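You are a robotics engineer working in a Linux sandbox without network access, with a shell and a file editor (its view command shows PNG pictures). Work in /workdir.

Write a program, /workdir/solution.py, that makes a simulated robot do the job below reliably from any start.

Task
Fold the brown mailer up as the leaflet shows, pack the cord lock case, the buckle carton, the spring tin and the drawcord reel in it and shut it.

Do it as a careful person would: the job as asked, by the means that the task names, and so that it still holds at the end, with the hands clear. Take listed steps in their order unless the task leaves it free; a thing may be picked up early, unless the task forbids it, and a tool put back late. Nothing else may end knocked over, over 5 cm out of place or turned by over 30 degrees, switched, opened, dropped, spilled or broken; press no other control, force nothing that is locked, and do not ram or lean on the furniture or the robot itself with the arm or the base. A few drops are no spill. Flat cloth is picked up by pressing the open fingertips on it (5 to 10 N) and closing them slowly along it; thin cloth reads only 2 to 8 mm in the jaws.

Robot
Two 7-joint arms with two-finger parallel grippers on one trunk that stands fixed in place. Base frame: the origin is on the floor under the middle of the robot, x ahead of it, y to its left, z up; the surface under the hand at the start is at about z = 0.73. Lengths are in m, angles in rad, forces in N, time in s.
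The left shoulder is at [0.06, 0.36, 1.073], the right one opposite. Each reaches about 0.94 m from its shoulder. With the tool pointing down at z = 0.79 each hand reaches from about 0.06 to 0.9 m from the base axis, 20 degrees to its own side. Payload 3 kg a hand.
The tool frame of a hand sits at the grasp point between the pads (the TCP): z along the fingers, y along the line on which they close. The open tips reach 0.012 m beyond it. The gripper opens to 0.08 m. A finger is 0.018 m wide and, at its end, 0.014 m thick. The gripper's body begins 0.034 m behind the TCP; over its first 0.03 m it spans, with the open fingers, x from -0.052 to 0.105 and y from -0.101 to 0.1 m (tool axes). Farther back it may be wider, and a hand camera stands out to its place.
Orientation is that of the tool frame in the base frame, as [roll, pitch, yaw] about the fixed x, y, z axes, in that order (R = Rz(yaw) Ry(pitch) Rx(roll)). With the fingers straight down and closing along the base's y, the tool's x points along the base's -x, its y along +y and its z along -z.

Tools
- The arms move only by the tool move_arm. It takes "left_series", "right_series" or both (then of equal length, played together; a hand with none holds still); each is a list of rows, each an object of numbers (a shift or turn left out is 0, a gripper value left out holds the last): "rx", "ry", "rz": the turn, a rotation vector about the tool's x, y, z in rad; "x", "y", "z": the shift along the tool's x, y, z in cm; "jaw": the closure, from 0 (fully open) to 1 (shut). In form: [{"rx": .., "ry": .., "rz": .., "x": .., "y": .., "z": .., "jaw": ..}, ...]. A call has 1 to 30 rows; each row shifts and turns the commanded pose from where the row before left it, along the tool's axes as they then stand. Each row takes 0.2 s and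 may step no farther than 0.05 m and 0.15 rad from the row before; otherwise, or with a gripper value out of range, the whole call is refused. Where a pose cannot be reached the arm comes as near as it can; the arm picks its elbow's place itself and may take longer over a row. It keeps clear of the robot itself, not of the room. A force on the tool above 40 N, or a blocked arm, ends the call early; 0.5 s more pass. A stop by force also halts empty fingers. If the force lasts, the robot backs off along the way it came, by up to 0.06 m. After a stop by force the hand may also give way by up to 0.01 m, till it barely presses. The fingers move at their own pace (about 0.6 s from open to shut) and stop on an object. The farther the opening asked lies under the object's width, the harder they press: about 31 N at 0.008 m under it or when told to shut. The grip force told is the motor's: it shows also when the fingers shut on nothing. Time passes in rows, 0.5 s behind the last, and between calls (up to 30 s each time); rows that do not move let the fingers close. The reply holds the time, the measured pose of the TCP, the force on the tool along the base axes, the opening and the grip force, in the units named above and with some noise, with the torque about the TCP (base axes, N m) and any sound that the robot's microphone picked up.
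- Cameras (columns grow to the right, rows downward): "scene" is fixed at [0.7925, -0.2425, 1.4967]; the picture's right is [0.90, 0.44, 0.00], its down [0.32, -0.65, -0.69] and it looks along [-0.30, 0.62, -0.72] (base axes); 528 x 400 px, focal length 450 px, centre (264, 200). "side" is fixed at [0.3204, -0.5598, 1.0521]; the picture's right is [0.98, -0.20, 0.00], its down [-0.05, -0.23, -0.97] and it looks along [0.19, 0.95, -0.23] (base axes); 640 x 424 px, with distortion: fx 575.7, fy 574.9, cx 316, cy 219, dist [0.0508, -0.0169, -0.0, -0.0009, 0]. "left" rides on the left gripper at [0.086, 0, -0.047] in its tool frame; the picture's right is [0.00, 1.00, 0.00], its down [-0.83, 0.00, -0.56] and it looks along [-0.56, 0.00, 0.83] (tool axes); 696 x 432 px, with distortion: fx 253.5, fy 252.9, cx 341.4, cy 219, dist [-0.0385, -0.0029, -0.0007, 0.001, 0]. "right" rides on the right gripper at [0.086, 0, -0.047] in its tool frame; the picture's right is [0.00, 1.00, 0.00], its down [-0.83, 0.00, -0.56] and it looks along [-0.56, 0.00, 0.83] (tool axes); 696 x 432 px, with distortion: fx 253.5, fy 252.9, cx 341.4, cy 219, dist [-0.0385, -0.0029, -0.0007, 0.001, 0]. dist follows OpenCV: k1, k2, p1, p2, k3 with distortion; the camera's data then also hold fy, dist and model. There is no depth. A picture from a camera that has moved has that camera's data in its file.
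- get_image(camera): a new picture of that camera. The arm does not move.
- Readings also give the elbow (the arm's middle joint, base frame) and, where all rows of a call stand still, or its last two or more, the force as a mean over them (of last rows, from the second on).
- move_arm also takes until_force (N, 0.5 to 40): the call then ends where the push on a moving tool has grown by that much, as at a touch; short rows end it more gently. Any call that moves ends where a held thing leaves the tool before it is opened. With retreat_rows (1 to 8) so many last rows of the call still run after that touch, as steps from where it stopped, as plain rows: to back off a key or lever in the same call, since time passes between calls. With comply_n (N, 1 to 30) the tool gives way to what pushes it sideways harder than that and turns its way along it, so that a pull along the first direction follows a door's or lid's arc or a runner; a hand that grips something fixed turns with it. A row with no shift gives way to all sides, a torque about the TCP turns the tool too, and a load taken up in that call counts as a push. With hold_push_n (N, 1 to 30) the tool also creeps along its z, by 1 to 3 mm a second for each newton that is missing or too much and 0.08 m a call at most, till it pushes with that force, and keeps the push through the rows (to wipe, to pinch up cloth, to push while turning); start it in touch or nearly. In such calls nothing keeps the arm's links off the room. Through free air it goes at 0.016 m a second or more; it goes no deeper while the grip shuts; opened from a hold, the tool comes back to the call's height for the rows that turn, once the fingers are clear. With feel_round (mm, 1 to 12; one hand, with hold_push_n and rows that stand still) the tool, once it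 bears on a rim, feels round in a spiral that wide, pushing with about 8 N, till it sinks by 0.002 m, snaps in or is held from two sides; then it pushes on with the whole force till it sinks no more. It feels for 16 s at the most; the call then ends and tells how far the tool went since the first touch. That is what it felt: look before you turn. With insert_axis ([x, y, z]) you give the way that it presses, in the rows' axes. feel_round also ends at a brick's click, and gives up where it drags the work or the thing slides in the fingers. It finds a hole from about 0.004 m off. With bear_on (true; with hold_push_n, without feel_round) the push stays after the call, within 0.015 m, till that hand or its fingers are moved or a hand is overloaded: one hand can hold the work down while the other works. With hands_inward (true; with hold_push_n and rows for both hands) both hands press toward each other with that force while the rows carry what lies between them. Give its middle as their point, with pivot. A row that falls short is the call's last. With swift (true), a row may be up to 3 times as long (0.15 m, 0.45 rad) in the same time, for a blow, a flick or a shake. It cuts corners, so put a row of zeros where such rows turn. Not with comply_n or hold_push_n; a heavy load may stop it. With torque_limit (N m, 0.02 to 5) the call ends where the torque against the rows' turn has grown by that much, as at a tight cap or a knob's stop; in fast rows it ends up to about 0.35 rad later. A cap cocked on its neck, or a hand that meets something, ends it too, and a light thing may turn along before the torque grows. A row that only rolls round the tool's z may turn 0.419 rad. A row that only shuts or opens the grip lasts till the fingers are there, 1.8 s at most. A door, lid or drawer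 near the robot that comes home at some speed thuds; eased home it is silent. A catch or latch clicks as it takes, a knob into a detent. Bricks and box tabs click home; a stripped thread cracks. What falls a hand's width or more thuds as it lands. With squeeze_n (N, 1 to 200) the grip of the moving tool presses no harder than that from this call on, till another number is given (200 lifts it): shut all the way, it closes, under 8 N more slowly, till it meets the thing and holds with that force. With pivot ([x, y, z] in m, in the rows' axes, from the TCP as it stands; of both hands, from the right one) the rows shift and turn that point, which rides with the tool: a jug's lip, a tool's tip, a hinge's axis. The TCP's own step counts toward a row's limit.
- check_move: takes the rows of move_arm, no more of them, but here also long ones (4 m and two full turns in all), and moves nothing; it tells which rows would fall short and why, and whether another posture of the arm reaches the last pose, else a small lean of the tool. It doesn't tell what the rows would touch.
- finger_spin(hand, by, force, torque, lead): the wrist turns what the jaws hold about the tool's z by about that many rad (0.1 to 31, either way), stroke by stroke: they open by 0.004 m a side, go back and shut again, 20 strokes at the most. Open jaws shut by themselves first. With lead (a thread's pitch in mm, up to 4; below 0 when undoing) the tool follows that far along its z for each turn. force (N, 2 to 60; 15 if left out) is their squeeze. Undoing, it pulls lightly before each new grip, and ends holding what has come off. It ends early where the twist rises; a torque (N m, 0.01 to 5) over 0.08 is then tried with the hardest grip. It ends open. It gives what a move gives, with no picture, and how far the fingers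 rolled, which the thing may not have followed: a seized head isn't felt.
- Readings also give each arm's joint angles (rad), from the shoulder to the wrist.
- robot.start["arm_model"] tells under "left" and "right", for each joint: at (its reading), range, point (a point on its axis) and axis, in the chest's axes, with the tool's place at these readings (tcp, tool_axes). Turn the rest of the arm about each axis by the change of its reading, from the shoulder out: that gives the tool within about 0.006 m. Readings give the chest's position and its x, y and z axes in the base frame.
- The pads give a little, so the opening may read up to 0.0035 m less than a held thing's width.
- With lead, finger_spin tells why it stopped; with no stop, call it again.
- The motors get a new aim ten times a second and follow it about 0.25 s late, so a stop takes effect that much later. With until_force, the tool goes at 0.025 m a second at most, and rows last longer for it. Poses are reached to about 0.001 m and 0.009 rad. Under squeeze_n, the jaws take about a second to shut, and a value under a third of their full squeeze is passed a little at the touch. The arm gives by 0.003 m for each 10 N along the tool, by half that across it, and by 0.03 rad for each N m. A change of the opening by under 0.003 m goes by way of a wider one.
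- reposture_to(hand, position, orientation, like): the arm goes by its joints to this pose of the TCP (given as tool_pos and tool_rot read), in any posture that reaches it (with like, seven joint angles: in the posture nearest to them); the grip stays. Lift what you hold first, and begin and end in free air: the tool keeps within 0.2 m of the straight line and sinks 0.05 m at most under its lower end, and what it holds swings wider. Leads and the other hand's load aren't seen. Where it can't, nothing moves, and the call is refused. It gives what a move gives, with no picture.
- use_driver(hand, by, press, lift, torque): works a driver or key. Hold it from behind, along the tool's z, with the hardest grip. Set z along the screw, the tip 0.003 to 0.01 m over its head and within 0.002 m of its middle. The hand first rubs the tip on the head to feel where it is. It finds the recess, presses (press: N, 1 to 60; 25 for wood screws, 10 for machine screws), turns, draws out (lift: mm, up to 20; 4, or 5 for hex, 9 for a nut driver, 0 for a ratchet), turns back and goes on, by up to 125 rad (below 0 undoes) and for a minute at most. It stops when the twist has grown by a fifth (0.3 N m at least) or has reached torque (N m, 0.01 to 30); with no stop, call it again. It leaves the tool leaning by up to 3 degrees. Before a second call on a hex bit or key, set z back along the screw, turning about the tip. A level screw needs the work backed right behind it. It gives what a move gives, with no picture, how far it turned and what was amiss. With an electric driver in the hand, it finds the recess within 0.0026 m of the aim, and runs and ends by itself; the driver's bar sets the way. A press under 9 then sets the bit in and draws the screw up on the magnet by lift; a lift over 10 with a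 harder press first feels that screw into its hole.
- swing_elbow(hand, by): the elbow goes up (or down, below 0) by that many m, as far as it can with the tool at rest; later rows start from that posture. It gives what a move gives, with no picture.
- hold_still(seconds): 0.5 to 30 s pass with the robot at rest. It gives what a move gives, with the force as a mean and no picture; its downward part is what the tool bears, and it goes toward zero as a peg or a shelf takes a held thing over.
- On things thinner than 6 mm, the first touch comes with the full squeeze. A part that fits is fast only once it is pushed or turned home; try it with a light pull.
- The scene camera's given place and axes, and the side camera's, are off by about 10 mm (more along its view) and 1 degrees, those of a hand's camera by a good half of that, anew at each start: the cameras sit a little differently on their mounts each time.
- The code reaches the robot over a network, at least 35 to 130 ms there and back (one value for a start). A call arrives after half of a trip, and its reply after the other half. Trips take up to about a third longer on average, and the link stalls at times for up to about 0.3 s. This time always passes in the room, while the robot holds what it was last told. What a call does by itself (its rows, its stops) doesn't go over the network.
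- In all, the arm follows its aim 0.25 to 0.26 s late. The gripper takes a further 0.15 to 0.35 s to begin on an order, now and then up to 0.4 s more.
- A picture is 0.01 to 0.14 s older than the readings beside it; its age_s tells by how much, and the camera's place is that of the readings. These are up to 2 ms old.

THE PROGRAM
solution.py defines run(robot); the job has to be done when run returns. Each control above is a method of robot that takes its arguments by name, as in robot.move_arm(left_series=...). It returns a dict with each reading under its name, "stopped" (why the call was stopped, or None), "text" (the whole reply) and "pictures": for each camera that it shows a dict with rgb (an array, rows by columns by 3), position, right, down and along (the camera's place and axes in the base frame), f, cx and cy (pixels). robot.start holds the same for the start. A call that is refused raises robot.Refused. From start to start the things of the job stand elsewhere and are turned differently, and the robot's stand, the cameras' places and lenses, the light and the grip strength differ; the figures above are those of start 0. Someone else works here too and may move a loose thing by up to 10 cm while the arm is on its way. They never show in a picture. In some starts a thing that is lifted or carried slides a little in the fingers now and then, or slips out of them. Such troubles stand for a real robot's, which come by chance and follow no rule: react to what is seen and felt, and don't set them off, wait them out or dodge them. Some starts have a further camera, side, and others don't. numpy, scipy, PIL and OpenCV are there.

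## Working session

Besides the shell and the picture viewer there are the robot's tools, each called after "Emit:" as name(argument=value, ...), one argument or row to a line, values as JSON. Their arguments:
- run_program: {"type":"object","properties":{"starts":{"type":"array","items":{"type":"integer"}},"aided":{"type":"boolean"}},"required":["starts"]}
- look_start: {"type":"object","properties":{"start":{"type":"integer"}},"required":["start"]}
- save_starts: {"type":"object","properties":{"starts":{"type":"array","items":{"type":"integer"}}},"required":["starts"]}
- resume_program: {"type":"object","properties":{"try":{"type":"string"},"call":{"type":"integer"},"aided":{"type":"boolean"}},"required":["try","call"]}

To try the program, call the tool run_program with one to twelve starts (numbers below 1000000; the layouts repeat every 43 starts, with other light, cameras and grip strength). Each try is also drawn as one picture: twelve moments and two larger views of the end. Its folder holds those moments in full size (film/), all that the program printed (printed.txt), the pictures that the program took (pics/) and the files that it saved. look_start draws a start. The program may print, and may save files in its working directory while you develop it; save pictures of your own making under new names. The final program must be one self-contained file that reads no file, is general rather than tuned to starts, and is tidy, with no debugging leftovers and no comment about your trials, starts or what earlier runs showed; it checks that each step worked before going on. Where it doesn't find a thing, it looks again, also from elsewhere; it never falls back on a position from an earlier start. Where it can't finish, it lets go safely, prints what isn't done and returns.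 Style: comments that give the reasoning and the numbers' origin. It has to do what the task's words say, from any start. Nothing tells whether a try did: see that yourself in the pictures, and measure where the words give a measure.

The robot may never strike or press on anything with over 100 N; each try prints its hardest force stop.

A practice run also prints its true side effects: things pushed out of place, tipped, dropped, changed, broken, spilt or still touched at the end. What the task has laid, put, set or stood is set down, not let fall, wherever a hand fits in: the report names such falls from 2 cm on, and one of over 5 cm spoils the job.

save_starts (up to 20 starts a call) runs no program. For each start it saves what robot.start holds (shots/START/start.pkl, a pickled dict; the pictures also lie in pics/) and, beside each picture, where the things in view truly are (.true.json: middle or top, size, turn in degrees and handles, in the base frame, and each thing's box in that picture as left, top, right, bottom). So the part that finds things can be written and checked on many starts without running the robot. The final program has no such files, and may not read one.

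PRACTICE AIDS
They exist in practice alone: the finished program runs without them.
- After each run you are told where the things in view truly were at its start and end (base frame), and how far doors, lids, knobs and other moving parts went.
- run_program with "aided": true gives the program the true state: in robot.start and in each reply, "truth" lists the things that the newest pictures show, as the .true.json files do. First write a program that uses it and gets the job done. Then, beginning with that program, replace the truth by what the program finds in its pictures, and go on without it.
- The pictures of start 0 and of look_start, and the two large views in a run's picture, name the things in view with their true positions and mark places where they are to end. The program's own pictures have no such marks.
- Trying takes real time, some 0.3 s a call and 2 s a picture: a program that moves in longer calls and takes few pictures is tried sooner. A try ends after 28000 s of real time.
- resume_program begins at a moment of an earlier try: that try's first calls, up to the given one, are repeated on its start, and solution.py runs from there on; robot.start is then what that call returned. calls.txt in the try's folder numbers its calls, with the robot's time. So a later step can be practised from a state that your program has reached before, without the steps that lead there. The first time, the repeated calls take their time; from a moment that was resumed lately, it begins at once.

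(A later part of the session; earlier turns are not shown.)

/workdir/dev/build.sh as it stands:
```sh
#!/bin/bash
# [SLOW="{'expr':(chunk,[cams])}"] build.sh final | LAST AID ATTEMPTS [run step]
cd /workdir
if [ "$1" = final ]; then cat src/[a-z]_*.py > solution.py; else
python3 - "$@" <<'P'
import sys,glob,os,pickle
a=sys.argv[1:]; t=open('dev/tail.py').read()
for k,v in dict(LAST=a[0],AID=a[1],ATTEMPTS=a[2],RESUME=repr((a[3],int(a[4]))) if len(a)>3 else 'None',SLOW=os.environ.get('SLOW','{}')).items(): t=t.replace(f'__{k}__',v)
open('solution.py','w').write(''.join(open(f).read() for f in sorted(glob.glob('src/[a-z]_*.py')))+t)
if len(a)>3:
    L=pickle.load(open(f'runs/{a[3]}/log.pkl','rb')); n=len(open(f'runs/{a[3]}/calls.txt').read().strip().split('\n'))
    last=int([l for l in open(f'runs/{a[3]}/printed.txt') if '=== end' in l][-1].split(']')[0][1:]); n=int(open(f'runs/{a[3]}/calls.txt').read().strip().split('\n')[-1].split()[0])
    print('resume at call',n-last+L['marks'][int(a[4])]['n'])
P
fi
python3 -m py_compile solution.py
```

```bash
cd /workdir; cat src/g_fold.py
```

```text
# ---------------------------------------------------------------- raising the front and back walls
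# A crease springs back: bent to an angle, it comes to rest at about 0.6 of what that angle has over 14 degrees.
# So whatever has to stay up by itself is bent well beyond its place. Waypoints are in the mailer's frame.

def turned_round(way):
    """The same waypoints with the camera on the other side of the fingers."""
    return [(w[0], w[1] @ np.diag([-1.0, -1.0, 1.0]), *w[2:]) for w in way]


def variants():
    """The ways of doing a thing from either side, with the camera either way round."""
    return [lambda way, side=side, turn=turn: turn(on_side(side, way)) for side in (1, -1) for turn in (list, turned_round)]


def tip_corners(opening=0):
    """The corners of the fingertips' end, in the tool frame."""
    return np.array([(x, side * (13.5 + opening / 2), TIP) for x in (-9, 9) for side in (-1, 1)])


def wedge(turn, roll, tilt, y, z):
    """The shut fingertips before the front wall, with their foremost corner at y and their lowest at z."""
    R = rot(X, tilt) @ rot(Y, roll) @ rot(Z, turn) @ down(-Y)
    corners = tip_corners() @ R.T
    return vec(35, y - corners[:, 1].max(), z - corners[:, 2].min()), R, 0


def raise_front(bot):
    """One hand holds the blank down; the other works a corner of its fingertips under the front wall's edge.

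    The fingertips are as blunt as the card is thick. Pressed against the edge (at y = -113), they roll so that
    the corner in touch carries it up, then swivel the other corner in below it, and rock back onto their heel.
    """
    if bot.state.get('front', 0) > 40:
        return
    start = wedge(-8, 0, 2, -124, 20)
    wriggle = [wedge(*w) for w in ((-8, 5, 3, -109.5, 0), (-8, 11, 5, -109, 0), (0, 11, 6, -109, 0), (8, 11, 7, -108.5, 0),
                                   (8, 8, 15, -107.5, 0), (8, 4, 24, -105, 0), (4, 0, 25, -102, 3))]
    push = [wedge(0, 0, 25, -55.5 - 48 * cos(a) - HALF_CARD * sin(a), 48 * sin(a) - 7.6) for a in range(20, 106, 5)]
    work = [start, wriggle[1], wriggle[5], push[8], push[-1]]
    # The holding fingertips touch at z = 18; 7 mm more give about 20 N.
    holds = [turn([(vec(x, y, z), lean(away, 25) @ down(away), 58) for z in (50, 23, 11)])
             for x, y, away in ((35, 35, Y), (-30, 66, -X)) for turn in (list, turned_round)]
    options = []
    for worker in OTHER:
        bot.set_frame(worker, bot.state)
        bot.set_frame(OTHER[worker], bot.state)
        for variant in variants():
            q, cost = bot.plan(worker, variant(work))
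            for hold in holds if cost < UNREACHABLE else ():
                swept = bot.arm[worker].balls(q)
                total = cost + bot.plan(OTHER[worker], variant(hold), None, swept)[1]
                options.append((total, worker, variant, variant(hold), swept))
    if not options:
        raise Trouble('the front wall is out of reach')
    _, worker, variant, hold, swept = min(options, key=lambda option: option[0])
    holder = OTHER[worker]
    bot.approach(holder, hold, swept)
    bot.go(holder, hold[1:2], step=15)
    bot.holding[holder] = 'base'
    bot.go(holder, hold[2:] * 2, step=4)
    bot.approach(worker, variant(work))
    bot.go(worker, variant([wedge(-8, 0, 2, -121, 4)]), step=8)
    bot.go(worker, variant([wedge(-8, 0, 2, -120, 0)] * 2 + [wedge(-8, 0, 2, -109.5, 0)]), step=2, again=0)
    # Where the edge is as seen, it holds the hand back by 3 mm; the rest is what the look was off by.
    off = bot.short(worker)[1] + 3
    for _ in range(3):
        if off < 1.2:
            break
        bot.shift(worker, 2 * Y, step=2, again=0)
        wriggle = [moved(w, y=2) for w in wriggle]
        off = bot.short(worker)[1] + 3
    bot.go(worker, variant([moved(w, y=off) for w in wriggle]), step=1.5, turn=0.035, again=0)
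    bot.go(worker, variant(push), step=6)
    bot.wait(3)
    bot.go(worker, variant(push[::-3] + [moved(push[2], y=-30, z=10)]), step=15)
    bot.rise(worker)
    bot.check(worker, {'front': (55, 35, 80)})
    bot.park(worker)
    bot.release(holder)
    bot.rise(holder)


def front_grip(angle, lift=0, opening=None, up=50, x=63, tilt=25):
    """The jaws on the front wall, which stands at this angle; the hand leans outward along the wall."""
    Q = rot(X, 90 - angle)
    return vec(x, -55.5, HALF_CARD + lift) + Q @ Z * up, Q @ lean(X, tilt) @ down(X), opening


def pinch(bot, hand, way, kind, leave_room=None):
    """Comes in along the way's first two waypoints and shuts the jaws on the card."""
    bot.approach(hand, way, leave_room)
    bot.holding[hand] = kind
    bot.go(hand, way[1:2], step=15)
    bot.grip(hand, 0)
    still_pinched(bot, hand)


def still_pinched(bot, hand):
    if not 1.5 < bot.width(hand) < 8:
        raise Trouble(f'the {hand} hand has no hold of the {bot.holding[hand]}')


def carry_places(start, goal, step=20):
    """The places that the blank passes, turning about its middle (y = 80), which goes straight."""
    def middle(place):
        return vec(place['x'] - 80 * sin(place['yaw']), place['y'] + 80 * cos(place['yaw']))

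    turn = wrap(goal['yaw'] - start['yaw'])
    places = []
    for share in np.linspace(0, 1, 2 + int(max(distance(start, goal), 4 * abs(turn)) / step)):
        (x, y), yaw = middle(start) + share * (middle(goal) - middle(start)), start['yaw'] + share * turn
        places.append({'x': x + 80 * sin(yaw), 'y': y - 80 * cos(yaw), 'yaw': yaw})
    return places


def bring(bot, goal):
    """Carries the mailer to the goal by its front wall, in two goes where one arm cannot turn it so far."""
    def way_of(hand, variant, tilt, places):
        angle = max(64, bot.state['front'])
        # Lifted by 45 mm it clears what lies about; the tuck's end trails on the table.
        grips = variant([front_grip(a, lift, w, up, 58, tilt) for a, lift, w, up in
                         ((angle, 0, 44, 95), (angle, 0, 44, 49), (max(angle, 70), 45, 0, 49), (max(angle, 70), 0, 0, 49))])
        way = grips[:2]
        for place, grip in [(place, grips[2]) for place in places] + [(places[-1], grips[3])]:
            R = rot(Z, place['yaw'])
            way.append(bot.to_frame(hand, (vec(place['x'], place['y'], TABLE) + R @ grip[0], R @ grip[1])))
        return way

    for _ in range(3):
        if near(bot.state, goal, 20, 6):
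            return
        for hand in OTHER:
            bot.release(hand)
            bot.set_frame(hand, bot.state)
        whole = carry_places(bot.state, goal, 60)
        options = []
        for penalty, places in ((0, whole), (8, whole[:len(whole) // 2 + 1])):
            options += [(bot.plan(hand, way_of(hand, variant, tilt, places))[1] + penalty, hand, variant, tilt, places)
                        for hand in OTHER for variant in variants() for tilt in (0, 25)]
            cost, *best = min(options, key=lambda option: option[0])
            if cost < 8:
                break
        hand, places = best[0], best[-1]
        pinch(bot, hand, way_of(*best), 'front wall')
        way = way_of(*best)
        bot.go(hand, way[2:-1], step=20, turn=0.1)
        bot.go(hand, way[-1:], step=12)
        bot.expect(places[-1])
        bot.release(hand)
        bot.rise(hand)
        bot.look([hand], {'front': 15})
    if not near(bot.state, goal, 20, 6):
        raise Trouble('the mailer is not at the place of work')


def tip_up_base(bot):
    """The back wall has no free edge to get under. So the lid is held down and the base is swung up about the
    back crease by the front wall; laid down again, it leaves the lid standing off the table."""
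    def grip(angle, opening=None, up=48):
        return front_grip(angle, 0, opening, up, 55, 0)

    def tipped(angle):
        # The front wall leans back meanwhile, so that the hand can stay nearly upright.
        return moved(grip(angle + np.interp(angle, [0, 25, 65], [72, 50, 30])), y=111 * (1 - cos(angle)), z=111 * sin(angle))

    if bot.state.get('back', 0) > 12:
        return
    bring(bot, bot.first_place)
    angle = max(64, bot.state['front'])
    hold = [(vec(-64, 165, z), lean(-X, 25) @ down(-X), 70) for z in (40, 22, 12)]
    work = [grip(angle, 44, 95), grip(angle), tipped(25), tipped(50), tipped(65), grip(125)]
    bot.set_frame('right', bot.state)
    bot.approach('left', hold, bot.sweep('right', work))
    bot.holding['left'] = 'lid'
    bot.go('left', hold[1:2])
    bot.go('left', hold[2:] * 2, step=4)
    pinch(bot, 'right', work, 'front wall')
    bot.go('right', [tipped(a) for a in [*range(0, 65, 5), *range(65, 29, -5)]], step=12)
    bot.shift('left', 20 * Z, vec(-130, 0, 50), vec(0, -40, 100))
    del bot.holding['left']
    bot.go('right', [tipped(a) for a in range(25, -1, -5)], step=12)
    still_pinched(bot, 'right')
    bot.go('right', [grip(a) for a in [*range(79, 126, 7), 125]])
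    bot.wait(4)
    bot.go('right', [grip(a) for a in range(121, 71, -7)])
    bot.release('right')
    bot.rise('right')
    bot.expect({'lid': 5})
    bot.check('right', {'front': (70, 55, 85), 'back': (18, 10, 40), 'base': (16, -5, 40)})


def raise_back(bot):
    """The left hand's fingers get under the tuck's end and push lid and back wall over; the right holds a flap down."""
    def push(angle, reach, tilt, up=0):
        """The fingers' side, `up` mm from their end, at this reach from the back crease."""
        point = vec(np.interp(angle, [70, 110], [40, 0]), 55.5 + reach * cos(angle), reach * sin(angle))
        return touching(point, lean(Y, tilt) @ down(-Y), (9, 0, TIP - up), 0)

    def under_tuck(angle):
        # The tuck's end (217 mm out) is let slide down the fingers: friction then helps to lift it and cannot jam it.
        return push(angle, 217, np.interp(angle, [20, 60], [15, 33]), np.interp(angle - rest, [0, 8, 40], [30, 22, 15]))

    if bot.state['back'] > 65:
        return
    bring(bot, bot.first_place)
    # 12 mm below the touch, the holding fingers press with about 25 N.
    hold = [(vec(168, 0, z), lean(X, 18) @ down(X), 80) for z in (55, 20, 5.5)]
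    bot.approach('right', hold)
    bot.holding['right'] = 'flap'
    bot.go('right', hold[1:2], step=12)
    bot.go('right', hold[2:] * 2, step=5)
    bot.expect({'base': 0})
    rest = bot.state['back'] + 0.73 * bot.state.get('lid', 0)
    way = [moved(under_tuck(rest), y=9, z=50), moved(under_tuck(rest), y=9)] + [under_tuck(a) for a in np.arange(rest + 8, 62, 8)]
    # Toward the end the fingers slide down to the back wall, so that its crease bends and not the lid's.
    way += [push(angle, reach, 35) for angle, reach in ((70, 195), (80, 187), (90, 180), (100, 172), (110, 160), (118, 120),
                                                        (124, 90), (130, 80), (136, 80))]
    bot.approach('left', way)
    bot.go('left', way[1:-6], step=20)
    bot.go('left', way[-6:-1], step=15)
    bot.go('left', way[-1:], step=5)
    bot.wait(12)
    bot.expect({'back': 74})
    bot.go('left', way[:-10:-1] + [push(55, 215, 20)], step=25)
    bot.rise('left')
    bot.release('right')
    bot.rise('right')
    bot.check('right', {'back': (76, 65, 90), 'lid': (4, -8, 14)})


# ---------------------------------------------------------------- ears and side walls
# Waypoints are written for the right side and mirrored for the left.

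def lid_grip(hand, angle, lift=0, opening=None, out=0, bend=0):
    """The jaws on the lid's upper corner, the back wall standing at this angle."""
    Q, way_in = rot(X, angle + bend), unit([-1, -1, 0])
    crease = vec(0, 55.5, HALF_CARD + lift) + rot(X, angle) @ Y * 58
    return on_side(SIDE[hand], [(crease + Q @ (vec(74, 99.5, 0) - out * way_in), Q @ axes(way_in, -Z), opening)])[0]


def hold_lid(bot, hand):
    """Takes the lid's corner, where the hand is out of the other's way, slides the mailer to the place of work
    and presses it down."""
    if bot.holding.get(hand) == 'lid':
        return
    if not near(bot.state, bot.place, 200, 15):
        bring(bot, bot.place)
    angle, bend = bot.state['back'], bot.state.get('lid', 0)
    bot.set_frame(hand, bot.state)
    way = [lid_grip(hand, angle, 0, 60, 70, bend), lid_grip(hand, angle, bend=bend)]
    shift = rot(Z, -bot.state['yaw']) @ vec(bot.place['x'] - bot.state['x'], bot.place['y'] - bot.state['y'], 0)
    pinch(bot, hand, way + [moved(lid_grip(hand, *p), *shift) for p in ((92, 0), (70, 85))], 'lid')
    if not near(bot.state, bot.place, 15, 4):
        bot.release(OTHER[hand])
        bot.set_frame(hand, bot.place)
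        bot.go(hand, [lid_grip(hand, angle, 2, bend=bend)], step=15, turn=0.05)
        bot.expect(bot.place)
    bot.go(hand, [lid_grip(hand, angle, -4, bend=bend)], step=2)
    bot.go(hand, [lid_grip(hand, 82, -4)], step=6)
    bot.expect({'back': 82, 'lid': 0})


def back_ear_start(angle):
    """The rear finger's pad behind the back ear; the open jaws then reach round it."""
    out = rot(Z, -0.6 * max(angle, 0)) @ X
    opening = np.interp(angle, [10, 50], [44, 26])
    point = vec(90, 59, 32) + rot(Z, -angle) @ vec(35, HALF_CARD, 0)
    return touching(point, lean(out, 22) @ down(out), (-9, -opening / 2, TIP), opening)


def back_ear_push(angle):
    """The inner finger of the open hand against the back ear, 38 mm from its crease."""
    along, normal = rot(Z, -angle) @ X, rot(Z, -angle) @ Y
    # The middle of the fingertip keeps this far from the card's middle.
    away = HALF_CARD + 7.5 * abs(normal[0]) + 9 * abs(normal[1])
    return touching(vec(90, 59, 30) + 38 * along + away * normal, lean(-Y, 15) @ down(-Y), (0, 47.5, TIP), 80)


def fold_back_ear(bot, hand):
    """Bends the ear to 145 degrees, so that it rests at 73. The wing above it leaves no room for a pinch."""
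    start, push = back_ear_start, back_ear_push
    parts = [([moved(start(-12), 45, 0, 30), moved(start(-12), 30), start(-12)], 45),
             ([start(a) for a in range(0, 81, 10)], 10),
             ([start(a) for a in (60, 40, 20)] + [moved(start(20), 40, -10, 10), moved(start(20), 60, -20, 60),
                                                  moved(push(28), 35, -10, 50), moved(push(28), 30)], 45),
             ([push(a) for a in range(28, 149, 10)], 10),
             ([push(a) for a in range(138, 57, -20)] + [moved(push(58), 20), moved(push(58), 20, -10, 48)], 45)]
    bot.approach(hand, on_side(SIDE[hand], [w for way, _ in parts for w in way[::2]]))
    for way, step in parts:
        bot.go(hand, on_side(SIDE[hand], way), step=step)


def fold_front_ear(bot, hand):
    """Pinches the ear and turns it about its crease. A push would tip the front wall in and dig the ear into the flap."""
    def grip(angle, opening=None):
        turn = rot(X, 6) @ rot(Z, angle)  # the front wall is kept at 84 degrees, so that the ear rises as it turns
        return vec(90, -55.5, HALF_CARD) + turn @ vec(35, 0, 36), turn @ down(X), opening

    def way(turn):
        rest = bot.state.get(f'{hand} front ear', 0)
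        astride = moved(grip(rest, 40), y=4 - 38 * cos(bot.state['front']))
        return turn(on_side(SIDE[hand], [moved(astride, z=55), astride]
< truncated lines 305-349 >
...) for a in (44, 50, 56)] + [flap_peg(95 + 98 * cos(a), HALF_CARD + 98 * sin(a), 35, 0, -28)
                                                    for a in range(64, 95, 6)]
    bot.approach(hand, on_side(side, [moved(under[0], z=30)] + under + ramp[::3] + up[::2]))
    bot.go(holder, [holder_at(z) for z in (3, 20, 85)], step=20, turn=0.1)
    try:
        bot.go(hand, on_side(side, under), step=18)
        bot.together({holder: [holder_at(z) for z in lifts], hand: on_side(side, ramp)}, step=12)
    except Trouble:
        # What is held aloft is set down before it is let go of.
        bot.go(holder, [holder_at(0)], step=12, again=0)
        raise
    bot.go(hand, on_side(side, up), step=12)
    bot.wait(2)
    bot.go(hand, on_side(side, up[::-2] + [moved(up[0], 30)]), step=30)
    bot.rise(hand)
    bot.check(hand, {f'{hand} outer wall': (46, 30, 70)})
    still_pinched(bot, holder)


def prepare_side(bot, hand):
    """Folds in the ears of this hand's side, and leaves the side flap resting half raised."""
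    holder = OTHER[hand]
    if bot.state.get(f'{hand} outer wall', 0) > 28:
        return
    hold_lid(bot, holder)
    fold_ears(bot, hand)
    raise_flap(bot, hand)
    # If the lid has slid in the jaws, it is taken anew for the next step.
    if np.abs(bot.to_frame(holder, (vec(bot.state['x'], bot.state['y'], TABLE), np.eye(3)))[0]).max() > 5:
        bot.release(holder)


# ---------------------------------------------------------------- rolling the side walls in

def straddle(pad, z, opening, y=-12):
    """The jaws across the side wall, the inner pad at x = pad and the fingertips at z."""
    return vec(pad + opening / 2, y, z + TIP), down(-Y), opening


def corner_grip(x, y, z, opening, turn, tilt=0, roll=0):
    """The jaws aslant across the front corner, given by the outer finger's pad."""
    out, along = rot(Z, -turn) @ X, rot(Z, -turn) @ Y
    return touching(vec(x, y, z), lean(out, tilt) @ lean(-along, roll) @ down(-along), (0, -opening / 2, TIP), opening)


def flap_upright(bot, hand):
    """Waypoints from beside the resting flap till it stands nearly upright, with the hand turning meanwhile."""
    # The ears press the flap down as their walls are set upright. At 14 degrees the fingertips graze the table.
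    angle = bot.state[f'{hand} outer wall']
    angle = 14 if angle < 36 else min(angle - 13, 50)
    ramp = [flap_ramp(a, np.interp(a, [25, 45], [25, 35])) for a in np.linspace(angle, 60, 5)]
    return [moved(ramp[0], 25, 0, 40), moved(ramp[0], 25)] + ramp + [flap_peg(135, 91, 35, 30, -25)]


def wall_angles(hand, *angles):
    return dict(zip((f'{hand} outer wall', f'{hand} wall top', f'{hand} inner wall'), angles))


def is_curled(bot, hand):
    """Whether the flap has been rolled before and has sprung back."""
    return f'{hand} inner wall' in bot.state


def push_curled(bot, hand, y):
    """The outer finger pushes a curled flap upright; the inner one then comes over its end and presses it down."""
    way = [straddle(*p, y) for p in ((76, 90, 80), (76, 30, 80), (48, 40, 80), (30, 48, 80), (17, 52, 80),
                                     (47, 52, 50), (47, 44, 50), (47, 35, 50))]
    bot.approach(hand, on_side(SIDE[hand], way))
    bot.go(hand, on_side(SIDE[hand], way[1:5]), step=10)
    bot.go(hand, on_side(SIDE[hand], way[5:6] * 4 + way[6:]), step=5)


def hold_front_upright(bot, hand, tilt):
    angle = bot.state['front']
    pinch(bot, hand, on_side(SIDE[hand], [front_grip(angle, 0, 50, 100, 66, tilt), front_grip(angle, x=66, tilt=tilt)]),
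          'front wall')
    bot.go(hand, on_side(SIDE[hand], [front_grip(90, -3.5, x=66, tilt=tilt)] * 2), step=2)
    bot.expect({'front': 89})


def seat_wall(bot, hand, y):
    """Closes the jaws on the doubled wall and presses its top down with the palm till both tabs click home."""
    def both_pads(z, opening, x=90):
        return straddle(x - opening / 2, z, opening, y)

    def go(way, **options):
        bot.go(hand, on_side(SIDE[hand], way), **options)

    bot.clicks = 0
    go([straddle(*p, y) for p in ((52, 33, 45), (57, 28, 40), (62, 24, 35), (67, 22, 30), (72, 22, 24), (78, 22, 18))], step=4)
    go([both_pads(20, 14, 88)] * 2, step=6)
    # The wall is three cards thick, 9.4 mm. A hard grip would pry its top up.
    bot.holding[hand] = 'side wall'
    bot.grip(hand, 0, squeeze=10)
    if bot.width(hand) > 20:
        raise Trouble(f'the {hand} inner wall is jammed')
    if bot.holding[OTHER[hand]] == 'lid':
        # The front ear props the wall's top up unless the front wall is upright. The back ear is now
        # clamped in the doubled wall, so the other hand is free to change over.
        bot.expect({**wall_angles(hand, 90, 85, 95), 'front': 83, 'back': 87, 'lid': 3})
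        hold_front_upright(bot, OTHER[hand], 12)
    # The tabs slip into their slots only while the wall is held loosely.
    for light in (9, 7, 4):
        bot.grip(hand, light)
        go([both_pads(12, light)], step=3)
        go([both_pads(9, light)] * 2, step=3)
        go([both_pads(9, 14)] * 3)
        go([straddle(70, 9, 30, y)] * 2 + [straddle(70, 25, 30, y)])
        if bot.clicks >= 2:
            break
        go([both_pads(20, 14, 88)] * 2, step=6)
        bot.grip(hand, 0)
    bot.release(hand)
    bot.rise(hand)
    # Where clicks were missed, the look has to tell.
    if bot.clicks < 2:
        bot.check(hand, wall_angles(hand, (90, 80, 100), (86, 60, 120), (94, 60, 130)))
    bot.settle({**wall_angles(hand, 90, 88, 92), f'{hand} front ear': 90, f'{hand} back ear': 90})
    bot.look([hand])


def roll_wall(bot, hand, fold, y):
    """Lets fold() put the flap over the ears, then seats it. Let go of too soon, a flap springs back curled."""
    try:
        if is_curled(bot, hand):
            push_curled(bot, hand, y)
        else:
            fold(bot)
        seat_wall(bot, hand, y)
    except Trouble:
        if is_curled(bot, hand):
            bot.expect({**wall_angles(hand, 42, 52, 62), **({'front': 68, 'back': 70} if hand == 'right' else {})})
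        raise


def fold_right_flap(bot):
    """The ears fit under the wall's top only if the front and back walls stand upright. The left hand sets the
    back wall so; the right catches the front wall with its outer finger while the inner one folds the flap over."""
    up = flap_upright(bot, 'right') + [flap_peg(*p) for p in ((128, 93, 35, 60, -25), (120, 94, 32, 90, -28),
                                                              (107, 95, 26, 110, -30), (95, 96, 18, 125, -34))]
    catch = [corner_grip(120, -78, 76, 56, 55, 20, 4)] + [
        corner_grip(*p, 66, 70, 23, 12) for p in ((110, -90, 68), (100, -92, 58), (92, -90, 49), (92, -74, 49), (92, -54.5, 49))]
    fold = [corner_grip(*p) for p in ((93, -54, 48, 64, 60, 18, 12), (94, -53.5, 47, 60, 50, 11, 12), (95, -52.5, 43, 56, 43, 4, 8))]
    square = [corner_grip(*p) for p in ((97, -53, 42, 54, 25), (98, -50, 42, 52, 10), (98, -40, 40, 50, 0), (97, -22, 35, 50, 0))]
    bot.approach('right', up + catch + fold + square)
    bot.go('right', up[1:] + catch[:2], step=11)
    bot.go('left', [lid_grip('left', 92, -6, bend=-1)], step=8)
    bot.go('right', catch[2:], step=8)
    bot.expect(wall_angles('right', 90, 90, 30))
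    bot.go('right', fold, step=5, turn=0.08)
    bot.go('right', square, step=6, turn=0.1)


def fold_left_flap(bot):
    """The outer finger pushes the flap over, the inner one draws its end down inside."""
    up = flap_upright(bot, 'left') + [flap_peg(*p) for p in ((128, 93, 35, 60, -20), (120, 94, 32, 90, -12),
                                                             (107, 95, 26, 90, -12), (95, 96, 18, 90, -12))]
    over = [straddle(*p) for p in ((90, 98, 50), (72, 88, 50), (60, 76, 50), (50, 63, 55))]
    inside = [straddle(*p) for p in ((48, 50, 55), (47, 44, 50), (47, 35, 50))]
    bot.approach('left', on_side(-1, up + over + inside))
    bot.go('left', on_side(-1, up[1:]), step=12)
    bot.expect(wall_angles('left', 90, 90, 30))
    bot.go('left', on_side(-1, over), step=8)
    bot.go('left', on_side(-1, inside), step=5)


def roll_right(bot):
    if 'right inner wall' not in bot.settled:
        hold_lid(bot, 'left')
        if is_curled(bot, 'right'):
            bot.go('left', [lid_grip('left', 92, -6, bend=-1)], step=8)
            bot.expect({'back': 87, 'lid': 3})
        roll_wall(bot, 'right', fold_right_flap, -22)


def roll_left(bot):
    """The right wall now keeps the back wall up."""
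    if 'left inner wall' not in bot.settled:
        bot.release('left')
        bring(bot, bot.place)
        hold_front_upright(bot, 'right', 25)
        roll_wall(bot, 'left', fold_left_flap, -12)
    bot.settle({'front': 89, 'base': 0})
    bot.park('right')


# ---------------------------------------------------------------- shutting the lid

def sideways(tilt=75):
    return lean(X, tilt) @ down(-X)


def hold_ledge(bot, hand):
    """Lays both fingers on a side wall's top (61 mm high) and presses with about 20 N. They spread as wide as
    that side's wing allows, so that the mailer cannot swivel."""
    y, opening = (-1, 76) if f'{hand} wing' in bot.settled else (-17, 50)

    def ledge(z):
        return touching(vec(91, y, 61 + z), sideways(79), (-9, 0, TIP), opening)

    if bot.holding.get(hand) == 'ledge':
        return
    way = on_side(SIDE[hand], [moved(ledge(30), 50), ledge(12), ledge(0), ledge(-8)])
    bot.approach(hand, way)
    bot.holding[hand] = 'ledge'
    bot.go(hand, way[1:3], step=25)
    bot.go(hand, way[3:] * 2, step=3)


def turn_tuck(bot, most, lid_rest):
    """The left hand pinches the tuck and turns it about its crease, while the lid gives way backward."""
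    def grip(lid, tuck, out=0, opening=None):
        R, Q = lean(X, 55) @ down(-X), rot(X, lid + tuck)
        return vec(0, 55.5, 59.5) + rot(X, lid) @ Z * 107.6 + Q @ (vec(62, 0, 35) - out * R[:, 2]), Q @ R, opening

    hold_ledge(bot, 'right')
    start = bot.state['back'] + bot.state['lid'] - 90, bot.state.get('tuck', 0)
    bent, rest = (-12, most), (lid_rest - 5, 50)
    pinch(bot, 'left', on_side(-1, [grip(*start, 50, 50), grip(*start), grip(*bent), grip(*rest, 60)]), 'tuck')
    bot.go('left', on_side(-1, [grip(*angles) for angles in
                                [*np.linspace(start, bent, 12), *[bent] * 4, *np.linspace(bent, rest, 7)]]))
    bot.grip('left', 24)
    bot.go('left', on_side(-1, [grip(*rest, 60)]))
    del bot.holding['left']
    bot.rise('left')
    bot.expect({'lid': lid_rest})
    bot.check('left', {'tuck': (46, 30, 70)})


def bend_tuck(bot):
    if bot.state.get('tuck', 0) < 30:
        bring(bot, bot.place)
        turn_tuck(bot, 100, 4)


def bend_wing(bot, hand):
    """A finger pushes the wing round from behind; the jaws then squeeze it flat on the lid, so that it rests at 93."""
    def push(angle):
        opening, reach = np.interp(angle, [30, 70, 90, 135], [10, 40, 40, 28]), np.interp(angle, [60, 90, 135], [40, 27, 32])
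        # The front finger pushes first, with its outer face; from 90 degrees on it pulls with its pad.
        spot = (9, -opening / 2 - np.interp(angle, [70, 90], [13.5, 0]), TIP)
        return touching(vec(82, 55.5, 120) + rot(Z, -angle) @ vec(reach, HALF_CARD, 0), sideways(), spot, opening)

    def go(way, **options):
        bot.go(hand, on_side(SIDE[hand], way), **options)

    if bot.state.get(f'{hand} wing', 0) > 84:
        return
    bring(bot, bot.place)
    hold_ledge(bot, OTHER[hand])
    behind = moved(push(-12), y=22)
    bot.approach(hand, on_side(SIDE[hand], [moved(behind, 40), behind, push(50), push(135)]))
    go([behind])
    go([push(a) for a in range(0, 91, 10)], step=8)
    go([push(a) for a in range(99, 136, 9)], step=6)
    (x, _, z), R, _ = moved(push(135), -3)
    go([(vec(x, 51, z), R, 18), (vec(x, 53, z), R, 10)])
    go([(vec(x, 54, z), R, 3)] * 6)
    go([(vec(x, 45, z), R, 50)] * 3 + [(vec(x + 90, 45, z), R, 50)])
    bot.rise(hand)
    bot.check(hand, {f'{hand} wing': (95, 84, 115)})
    bot.settle({f'{hand} wing': 95})


def shut_lid(bot):
    """The right hand's open jaws stand like a roof over the lid's front edge: the rear finger presses the lid
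    down while the front one steers the tuck in behind the front wall."""
    def on_lid(slope):
        point = vec(68, 55.5, 59.5) + rot(X, -slope) @ vec(0, -90, HALF_CARD)
        return touching(point, sideways(), (-9, -13.5, TIP), 0)

    def roof(slope, tuck, tilt):
        """The front pad on the tuck, 30 mm from its crease; opened so far that the rear fingertip meets the lid.
        As the push grows, the back wall gives way by 4.5 mm."""
        hinge, lid = vec(0, np.interp(tuck, [56, 98], [55.5, 60]), 59.5), rot(X, -slope)
        point = hinge + lid @ (-107.6 * Y + rot(X, tuck) @ vec(0, -30, HALF_CARD))
        opening = min(80, (HALF_CARD - (point - hinge) @ lid[:, 2]) / (rot(X, tilt)[:, 1] @ lid[:, 2]))
        return touching(point, lean(-Y, tilt) @ down(X), (0, opening / 2, TIP), opening)

    def flat(y, z, opening):
        """Upright, given by the rear pad."""
        return touching(vec(0, y, z), down(X), (0, -opening / 2, TIP), opening)

    if bot.state['lid'] < 18:
        bring(bot, bot.place)
    elif 40 < bot.state['lid'] < 70:
        # The tuck has missed and the lid has sprung back part way. The wings leave room for a turn to 90 degrees.
        turn_tuck(bot, 90, 27)
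    hold_ledge(bot, 'left')
    bot.release('right')
    if bot.state['lid'] < 18:
        # The lid is first pushed down from behind, so that it rests leaning forward.
        bot.approach('right', [moved(on_lid(98), 60), on_lid(98), on_lid(30)])
        bot.go('right', [on_lid(98)])
        bot.go('right', [on_lid(a) for a in range(90, 29, -5)], step=10)
        bot.go('right', [on_lid(a) for a in range(40, 71, 10)] + [moved(on_lid(70), 40, 0, 30)])
        bot.expect({'lid': 27})
    if bot.state['lid'] < 70:
        way = [roof(*r) for r in ((56, 46, 5), (48, 48, 5), (43, 56, 5), (40, 70, 5), (37, 85, 6), (35, 98, 7),
                                  (33, 110, 8), (29, 110, 11), (24, 108, 14), (20, 104, 16))]
        bot.approach('right', [moved(way[0], z=30)] + way)
        bot.go('right', way, step=5)
        # The rear finger keeps the lid down while the front one rises clear of the front wall.
        p, R, opening = way[-1]
        _, y, z = p + R @ vec(0, -opening / 2, TIP)
        bot.go('right', [flat(y, z - 2, opening + 4), flat(y, 64, opening + 8)], step=4, turn=0.06)
        bot.go('right', [flat(y, 100, 0), flat(-35, 100, 0), flat(-35, 80, 0)], step=15)
    else:
        bot.approach('right', [flat(-35, 110, 0), flat(-35, 60, 0)])
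    bot.go('right', [flat(-35, 59.5, 0)] * 2, step=4)
    bot.wait(2)
    bot.rise('right')
    bot.release('left')
    bot.rise('left')
    bot.expect({'lid': 90, 'tuck': 90})
    bot.look_from_both_sides()
    if abs(bot.state['lid'] - 90) > 6:
        raise Trouble('the lid has not stayed shut')
```

```bash
cd /workdir; dev/build.sh 99 0 4; cat dev/tail.py; cat src/h_run.py
```

```text
# ================= DEV ONLY =================
import pickle, time, json, os, sys, linecache
SLOW = __SLOW__
np.set_printoptions(precision=1, suppress=True, linewidth=200)
LAST = __LAST__
RESUME = __RESUME__
AID = __AID__
TN = {'front wall': 'front', 'back wall': 'back', 'tuck flap': 'tuck', 'left lid wing': 'left wing', 'right lid wing': 'right wing'}
AB = {'base': 'R', 'front': 'F', 'back': 'B', 'lid': 'L', 'tuck': 'T'}
for s_ in ('left', 'right'):
    for a_, b_ in (('outer wall', 'O'), ('wall top', 'P'), ('inner wall', 'I'), ('front ear', 'fe'), ('back ear', 'be'), ('wing', 'W')): AB[s_ + ' ' + a_] = s_[0] + b_
class Count:
    def __init__(s, robot): s._r = robot; s.n = 0; s.Refused = robot.Refused; s.start = robot.start; s.T = {}; s.fresh = set(); s.note(robot.start); s.clock = 0
    def note(s, r):
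        t = r.get('truth') or []; t = t['things'] if isinstance(t, dict) else t
        s.T.update({x['name']: x for x in t}); s.fresh = {x['name'] for x in t}; s.clock = float((re.search(r'(?:clock|time)\D{0,4}([\d.]+)', r.get('text', '')) or [0, s.__dict__.get('clock', 0)])[1])
    def __getattr__(s, name):
        def call(**kw):
            s.n += 1; r = getattr(s._r, name)(**kw); s.note(r)
            notes = [l for l in r['text'].split('\n') if l and not l.startswith(('clock', 'left_', 'right_', 'chest', 'left joints allow', 'right joints allow', 'stopped', 'stops so far', 'picture'))]
            if notes and name != 'get_image': print(f'[{s.n}] NOTE', notes)
            if r.get('stopped'): print(f'[{s.n}] STOP', r['stopped'][:150])
            return r
        return call
    def true(s):
        m = s.T.get('brown mailer')
        if not m: return None
        st = {'x': m['centre'][0] * 1000, 'y': m['centre'][1] * 1000, 'yaw': m['yaw'], 'base': m['tilt']}
        for n, t in s.T.items():
            k = TN.get(n[13:], n[13:])
            if 'now' in t and k in AB: st[k] = t['now']
        return st
_Bot = Bot
class Bot(_Bot):
    def say(s, *a): print(f'[{s.robot.n}]', *a)
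    def angles(s, hand):
        t = s.robot.true()
        if not t: return ''
        m = s.robot.T['brown mailer']; R, o = s.frame[hand]; d = R.T @ (np.array(m['centre']) * 1000 - o)
        return ' '.join(f"{AB[k]}={v:.0f}{'' if any(TN.get(n[13:], n[13:]) == k for n in s.robot.fresh) else '?'}" for k, v in t.items() if k in AB and k != 'base' and abs(v) > 2.5) + f" M({d[0]:.0f},{d[1]:.0f},{d[2]:.0f}) y{wrap(m['yaw'] - np.degrees(np.arctan2(R[1, 0], R[0, 0]))):.0f} t{m['tilt']}"
    def together(s, ways, *a, **kw):
        f = sys._getframe(1)
        while f.f_code.co_name in ('go', 'grip', 'shift', 'rise', 'together'): f = f.f_back
        src = linecache.getline('solution.py', f.f_lineno).strip(); n = len(next(iter(ways.values())))
        for key, (chunk, cams) in SLOW.items():
            if not kw.pop('whole', 0) and n > chunk and eval(key, {'fn': f.f_code.co_name, 'src': src, 'n': n, **f.f_locals}):
                for i in range(0, n, chunk):
                    s.together({h: w[i:i + chunk] for h, w in ways.items()}, *a, **kw)
                    for c in cams: s.robot.get_image(camera=c)
                return
        try: super().together(ways, *a, **kw)
        finally:
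            for h in ways: s.say('   ', f'{f.f_code.co_name}:{f.f_lineno}', h[0], np.round(s.pose(h)[0]).astype(int), 'e', s.short(h), 'F', s.force(h), 'w', round(s.width(h), 1), '|', s.angles(h), 'q', s.joints(h)[0])
    def swing(s, hand, way, leave_room=None):
        s.lastplan = None
        try: super().swing(hand, way, leave_room)
        except Exception: s.say('   swing FAILED', hand, s.lastplan and s.lastplan[1], s.joints(hand)); raise
        q, c = s.lastplan
        s.say('   swing', hand[0], f'cost {c:.1f}', q[0], '' if np.abs(q[0] - s.joints(hand)[0]).max() < 0.15 else f'DIFFERS {s.joints(hand)[0]}')
    def plan(s, *a):
        s.lastplan = super().plan(*a); return s.lastplan
    def shot(s, hand, picture=None):
        picture = s.robot.get_image(camera=hand)['pictures'][hand]
        s.taken.append(dict(n=s.robot.n, hand=hand, reply={k: v for k, v in s.reply.items() if k.startswith(('left', 'right'))}, true=s.robot.true(), things={k: v for k, v in s.robot.T.items() if k in ITEMS}))
        return super().shot(hand, picture)
    def report(s, t, share, prior, doubt, hands):
        e = {k: wrap(s.state.get(k, 0) - t.get(k, 0)) if k not in 'xy' else s.state[k] - t[k] for k in s.state}
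        d = rot(Z, -t['yaw']) @ vec(e['x'], e['y'], 0)
        s.say('LOOK', ''.join(h[0] for h in hands), f"{share:.2f} err({d[0]:.1f},{d[1]:.1f}) {e['yaw']:.1f}", ' '.join(f'{AB[k]}{s.state[k]:.0f}({e[k]:+.0f})' for k in e if k in AB and (abs(e[k]) > 2.5 or k in doubt)))
        return e, d
    def look(s, hands, doubt=None):
        prior = dict(s.state); t0 = time.time(); fail = None
        try: super().look(hands, doubt)
        except Trouble as e: fail = e
        t = s.robot.true(); s.looks.append(dict(n=s.robot.n, count=len(hands), prior=prior, doubt=doubt or {}, got=dict(s.state), share=SHARE[0]))
        if t:
            e, d = s.report(t, SHARE[0], prior, doubt or {}, hands)
            if AID and (fail or np.abs(d).max() > 4 or abs(e['yaw']) > 2.5 or any(abs(e[k]) > 12 and not ('ear' in k and min(s.state[k], t.get(k, 0)) > 55) for k in (doubt or {}))):
                s.say('!!! AIDED', fail); fail = None; s.expect({k: v for k, v in t.items() if k in 'x y yaw' or k in (doubt or {})})
                for h in hands: s.set_frame(h, s.state)
        else: s.say('LOOK', f'{SHARE[0]:.2f}', {AB.get(k, k): round(v) for k, v in s.state.items()})
        if fail: raise fail
    def spot(s, name, shots, area):
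        ok = super().spot(name, shots, area); t = s.robot.T.get(name)
        if ok and t: i = s.items[name]; s.say('SPOT', name, f"({i['x']:.0f},{i['y']:.0f}) err({i['x'] - t['centre'][0] * 1000:.1f},{i['y'] - t['centre'][1] * 1000:.1f}) {0 if is_round(name) else wrap(2 * (i['yaw'] - t['yaw'])) / 2:.0f} score {i['score']:.2f}")
        else: s.say('SPOT', name, ok and s.items[name])
        return ok
SHARE = [0]; _fit = fit_mailer
def fit_mailer(*a):
    r = _fit(*a); SHARE[0] = r[1]; return r
KEEP = ('aim', 'frame', 'room', 'high', 'mount', 'state', 'items', 'holding', 'packed', 'settled', 'first_place', 'place')
def run(robot):
    t0 = time.time(); r = Count(robot); first = 0
    if RESUME:
        log = pickle.load(open(f'/workdir/runs/{RESUME[0]}/log.pkl', 'rb')); first = RESUME[1]
        r.start = {**robot.start, **log['model']}
    bot = Bot(r); bot.taken = []; bot.looks = []; marks = {}
    if RESUME:
        m = log['marks'][first]; room = Room.__new__(Room); room.__dict__ = m['room']; m['room'] = room; r.T = {**m.pop('T'), **r.T}; m.pop('n'); bot.__dict__.update(m)
    try:
        for number, (name, step) in list(enumerate(STEPS))[first:LAST + 1]:
            bot.say(f'=== {number} {name} t={r.clock:.0f} real {time.time() - t0:.0f}')
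            if number: marks[number] = pickle.loads(pickle.dumps({**{k: getattr(bot, k) for k in KEEP}, 'room': bot.room.__dict__, 'T': r.T, 'n': r.n}))
            if not achieve(bot, name, step): print('Not done:', name); break
            if number == 0:
                bot.say('room', bot.room.edge, bot.room.wall, bot.room.foot(bot.place['y']), bot.first_place, bot.place, bot.mount)
                if r.true(): bot.report(r.true(), 0, {}, {}, '')
        else:
            if LAST + 1 < len(STEPS): marks[LAST + 1] = pickle.loads(pickle.dumps({**{k: getattr(bot, k) for k in KEEP}, 'room': bot.room.__dict__, 'T': r.T, 'n': r.n}))
    finally:
        bot.say(f'=== end t={r.clock:.0f} real {time.time() - t0:.0f}', bot.angles('left'))
        pickle.dump(dict(marks=marks, taken=bot.taken, looks=bot.looks, mount=bot.mount, model={k: r.start[k] for k in ('arm_model', 'chest position', 'chest axes')}), open('log.pkl', 'wb'))
ATTEMPTS = __ATTEMPTS__


# ---------------------------------------------------------------- the job

STEPS = [('finding the things', survey),
         ('making room', make_room),
         ('raising the front wall', raise_front),
         ('bending the back crease', tip_up_base),
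         ('raising the back wall', raise_back),
         ('folding in the left ears', lambda bot: prepare_side(bot, 'left')),
         ('folding in the right ears', lambda bot: prepare_side(bot, 'right')),
         ('rolling in the right wall', roll_right),
         ('rolling in the left wall', roll_left),
         *[(f'packing the {name}', lambda bot, name=name: pack(bot, name)) for name in PACKING],
         ('bending the tuck', bend_tuck),
         ('bending the left wing', lambda bot: bend_wing(bot, 'left')),
         ('bending the right wing', lambda bot: bend_wing(bot, 'right')),
         ('shutting the lid', shut_lid)]
ATTEMPTS = 4


def achieve(bot, name, step):
    """Tries a step till its checks pass; before each new attempt the hands let go and the mailer is found anew."""
    for attempt in range(ATTEMPTS):
        try:
            if attempt and bot.place:
                bot.look_from_both_sides()
            step(bot)
            return True
        except (Trouble, bot.robot.Refused) as trouble:
            print(f'{name}: {trouble}')
            bot.let_go()
    return False


def run(robot):
    bot = Bot(robot)
    for number, (name, step) in enumerate(STEPS):
        if not achieve(bot, name, step):
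            print('Not done:', ', '.join(name for name, _ in STEPS[number:]))
            return
    print('The mailer is folded, packed and shut.')
```

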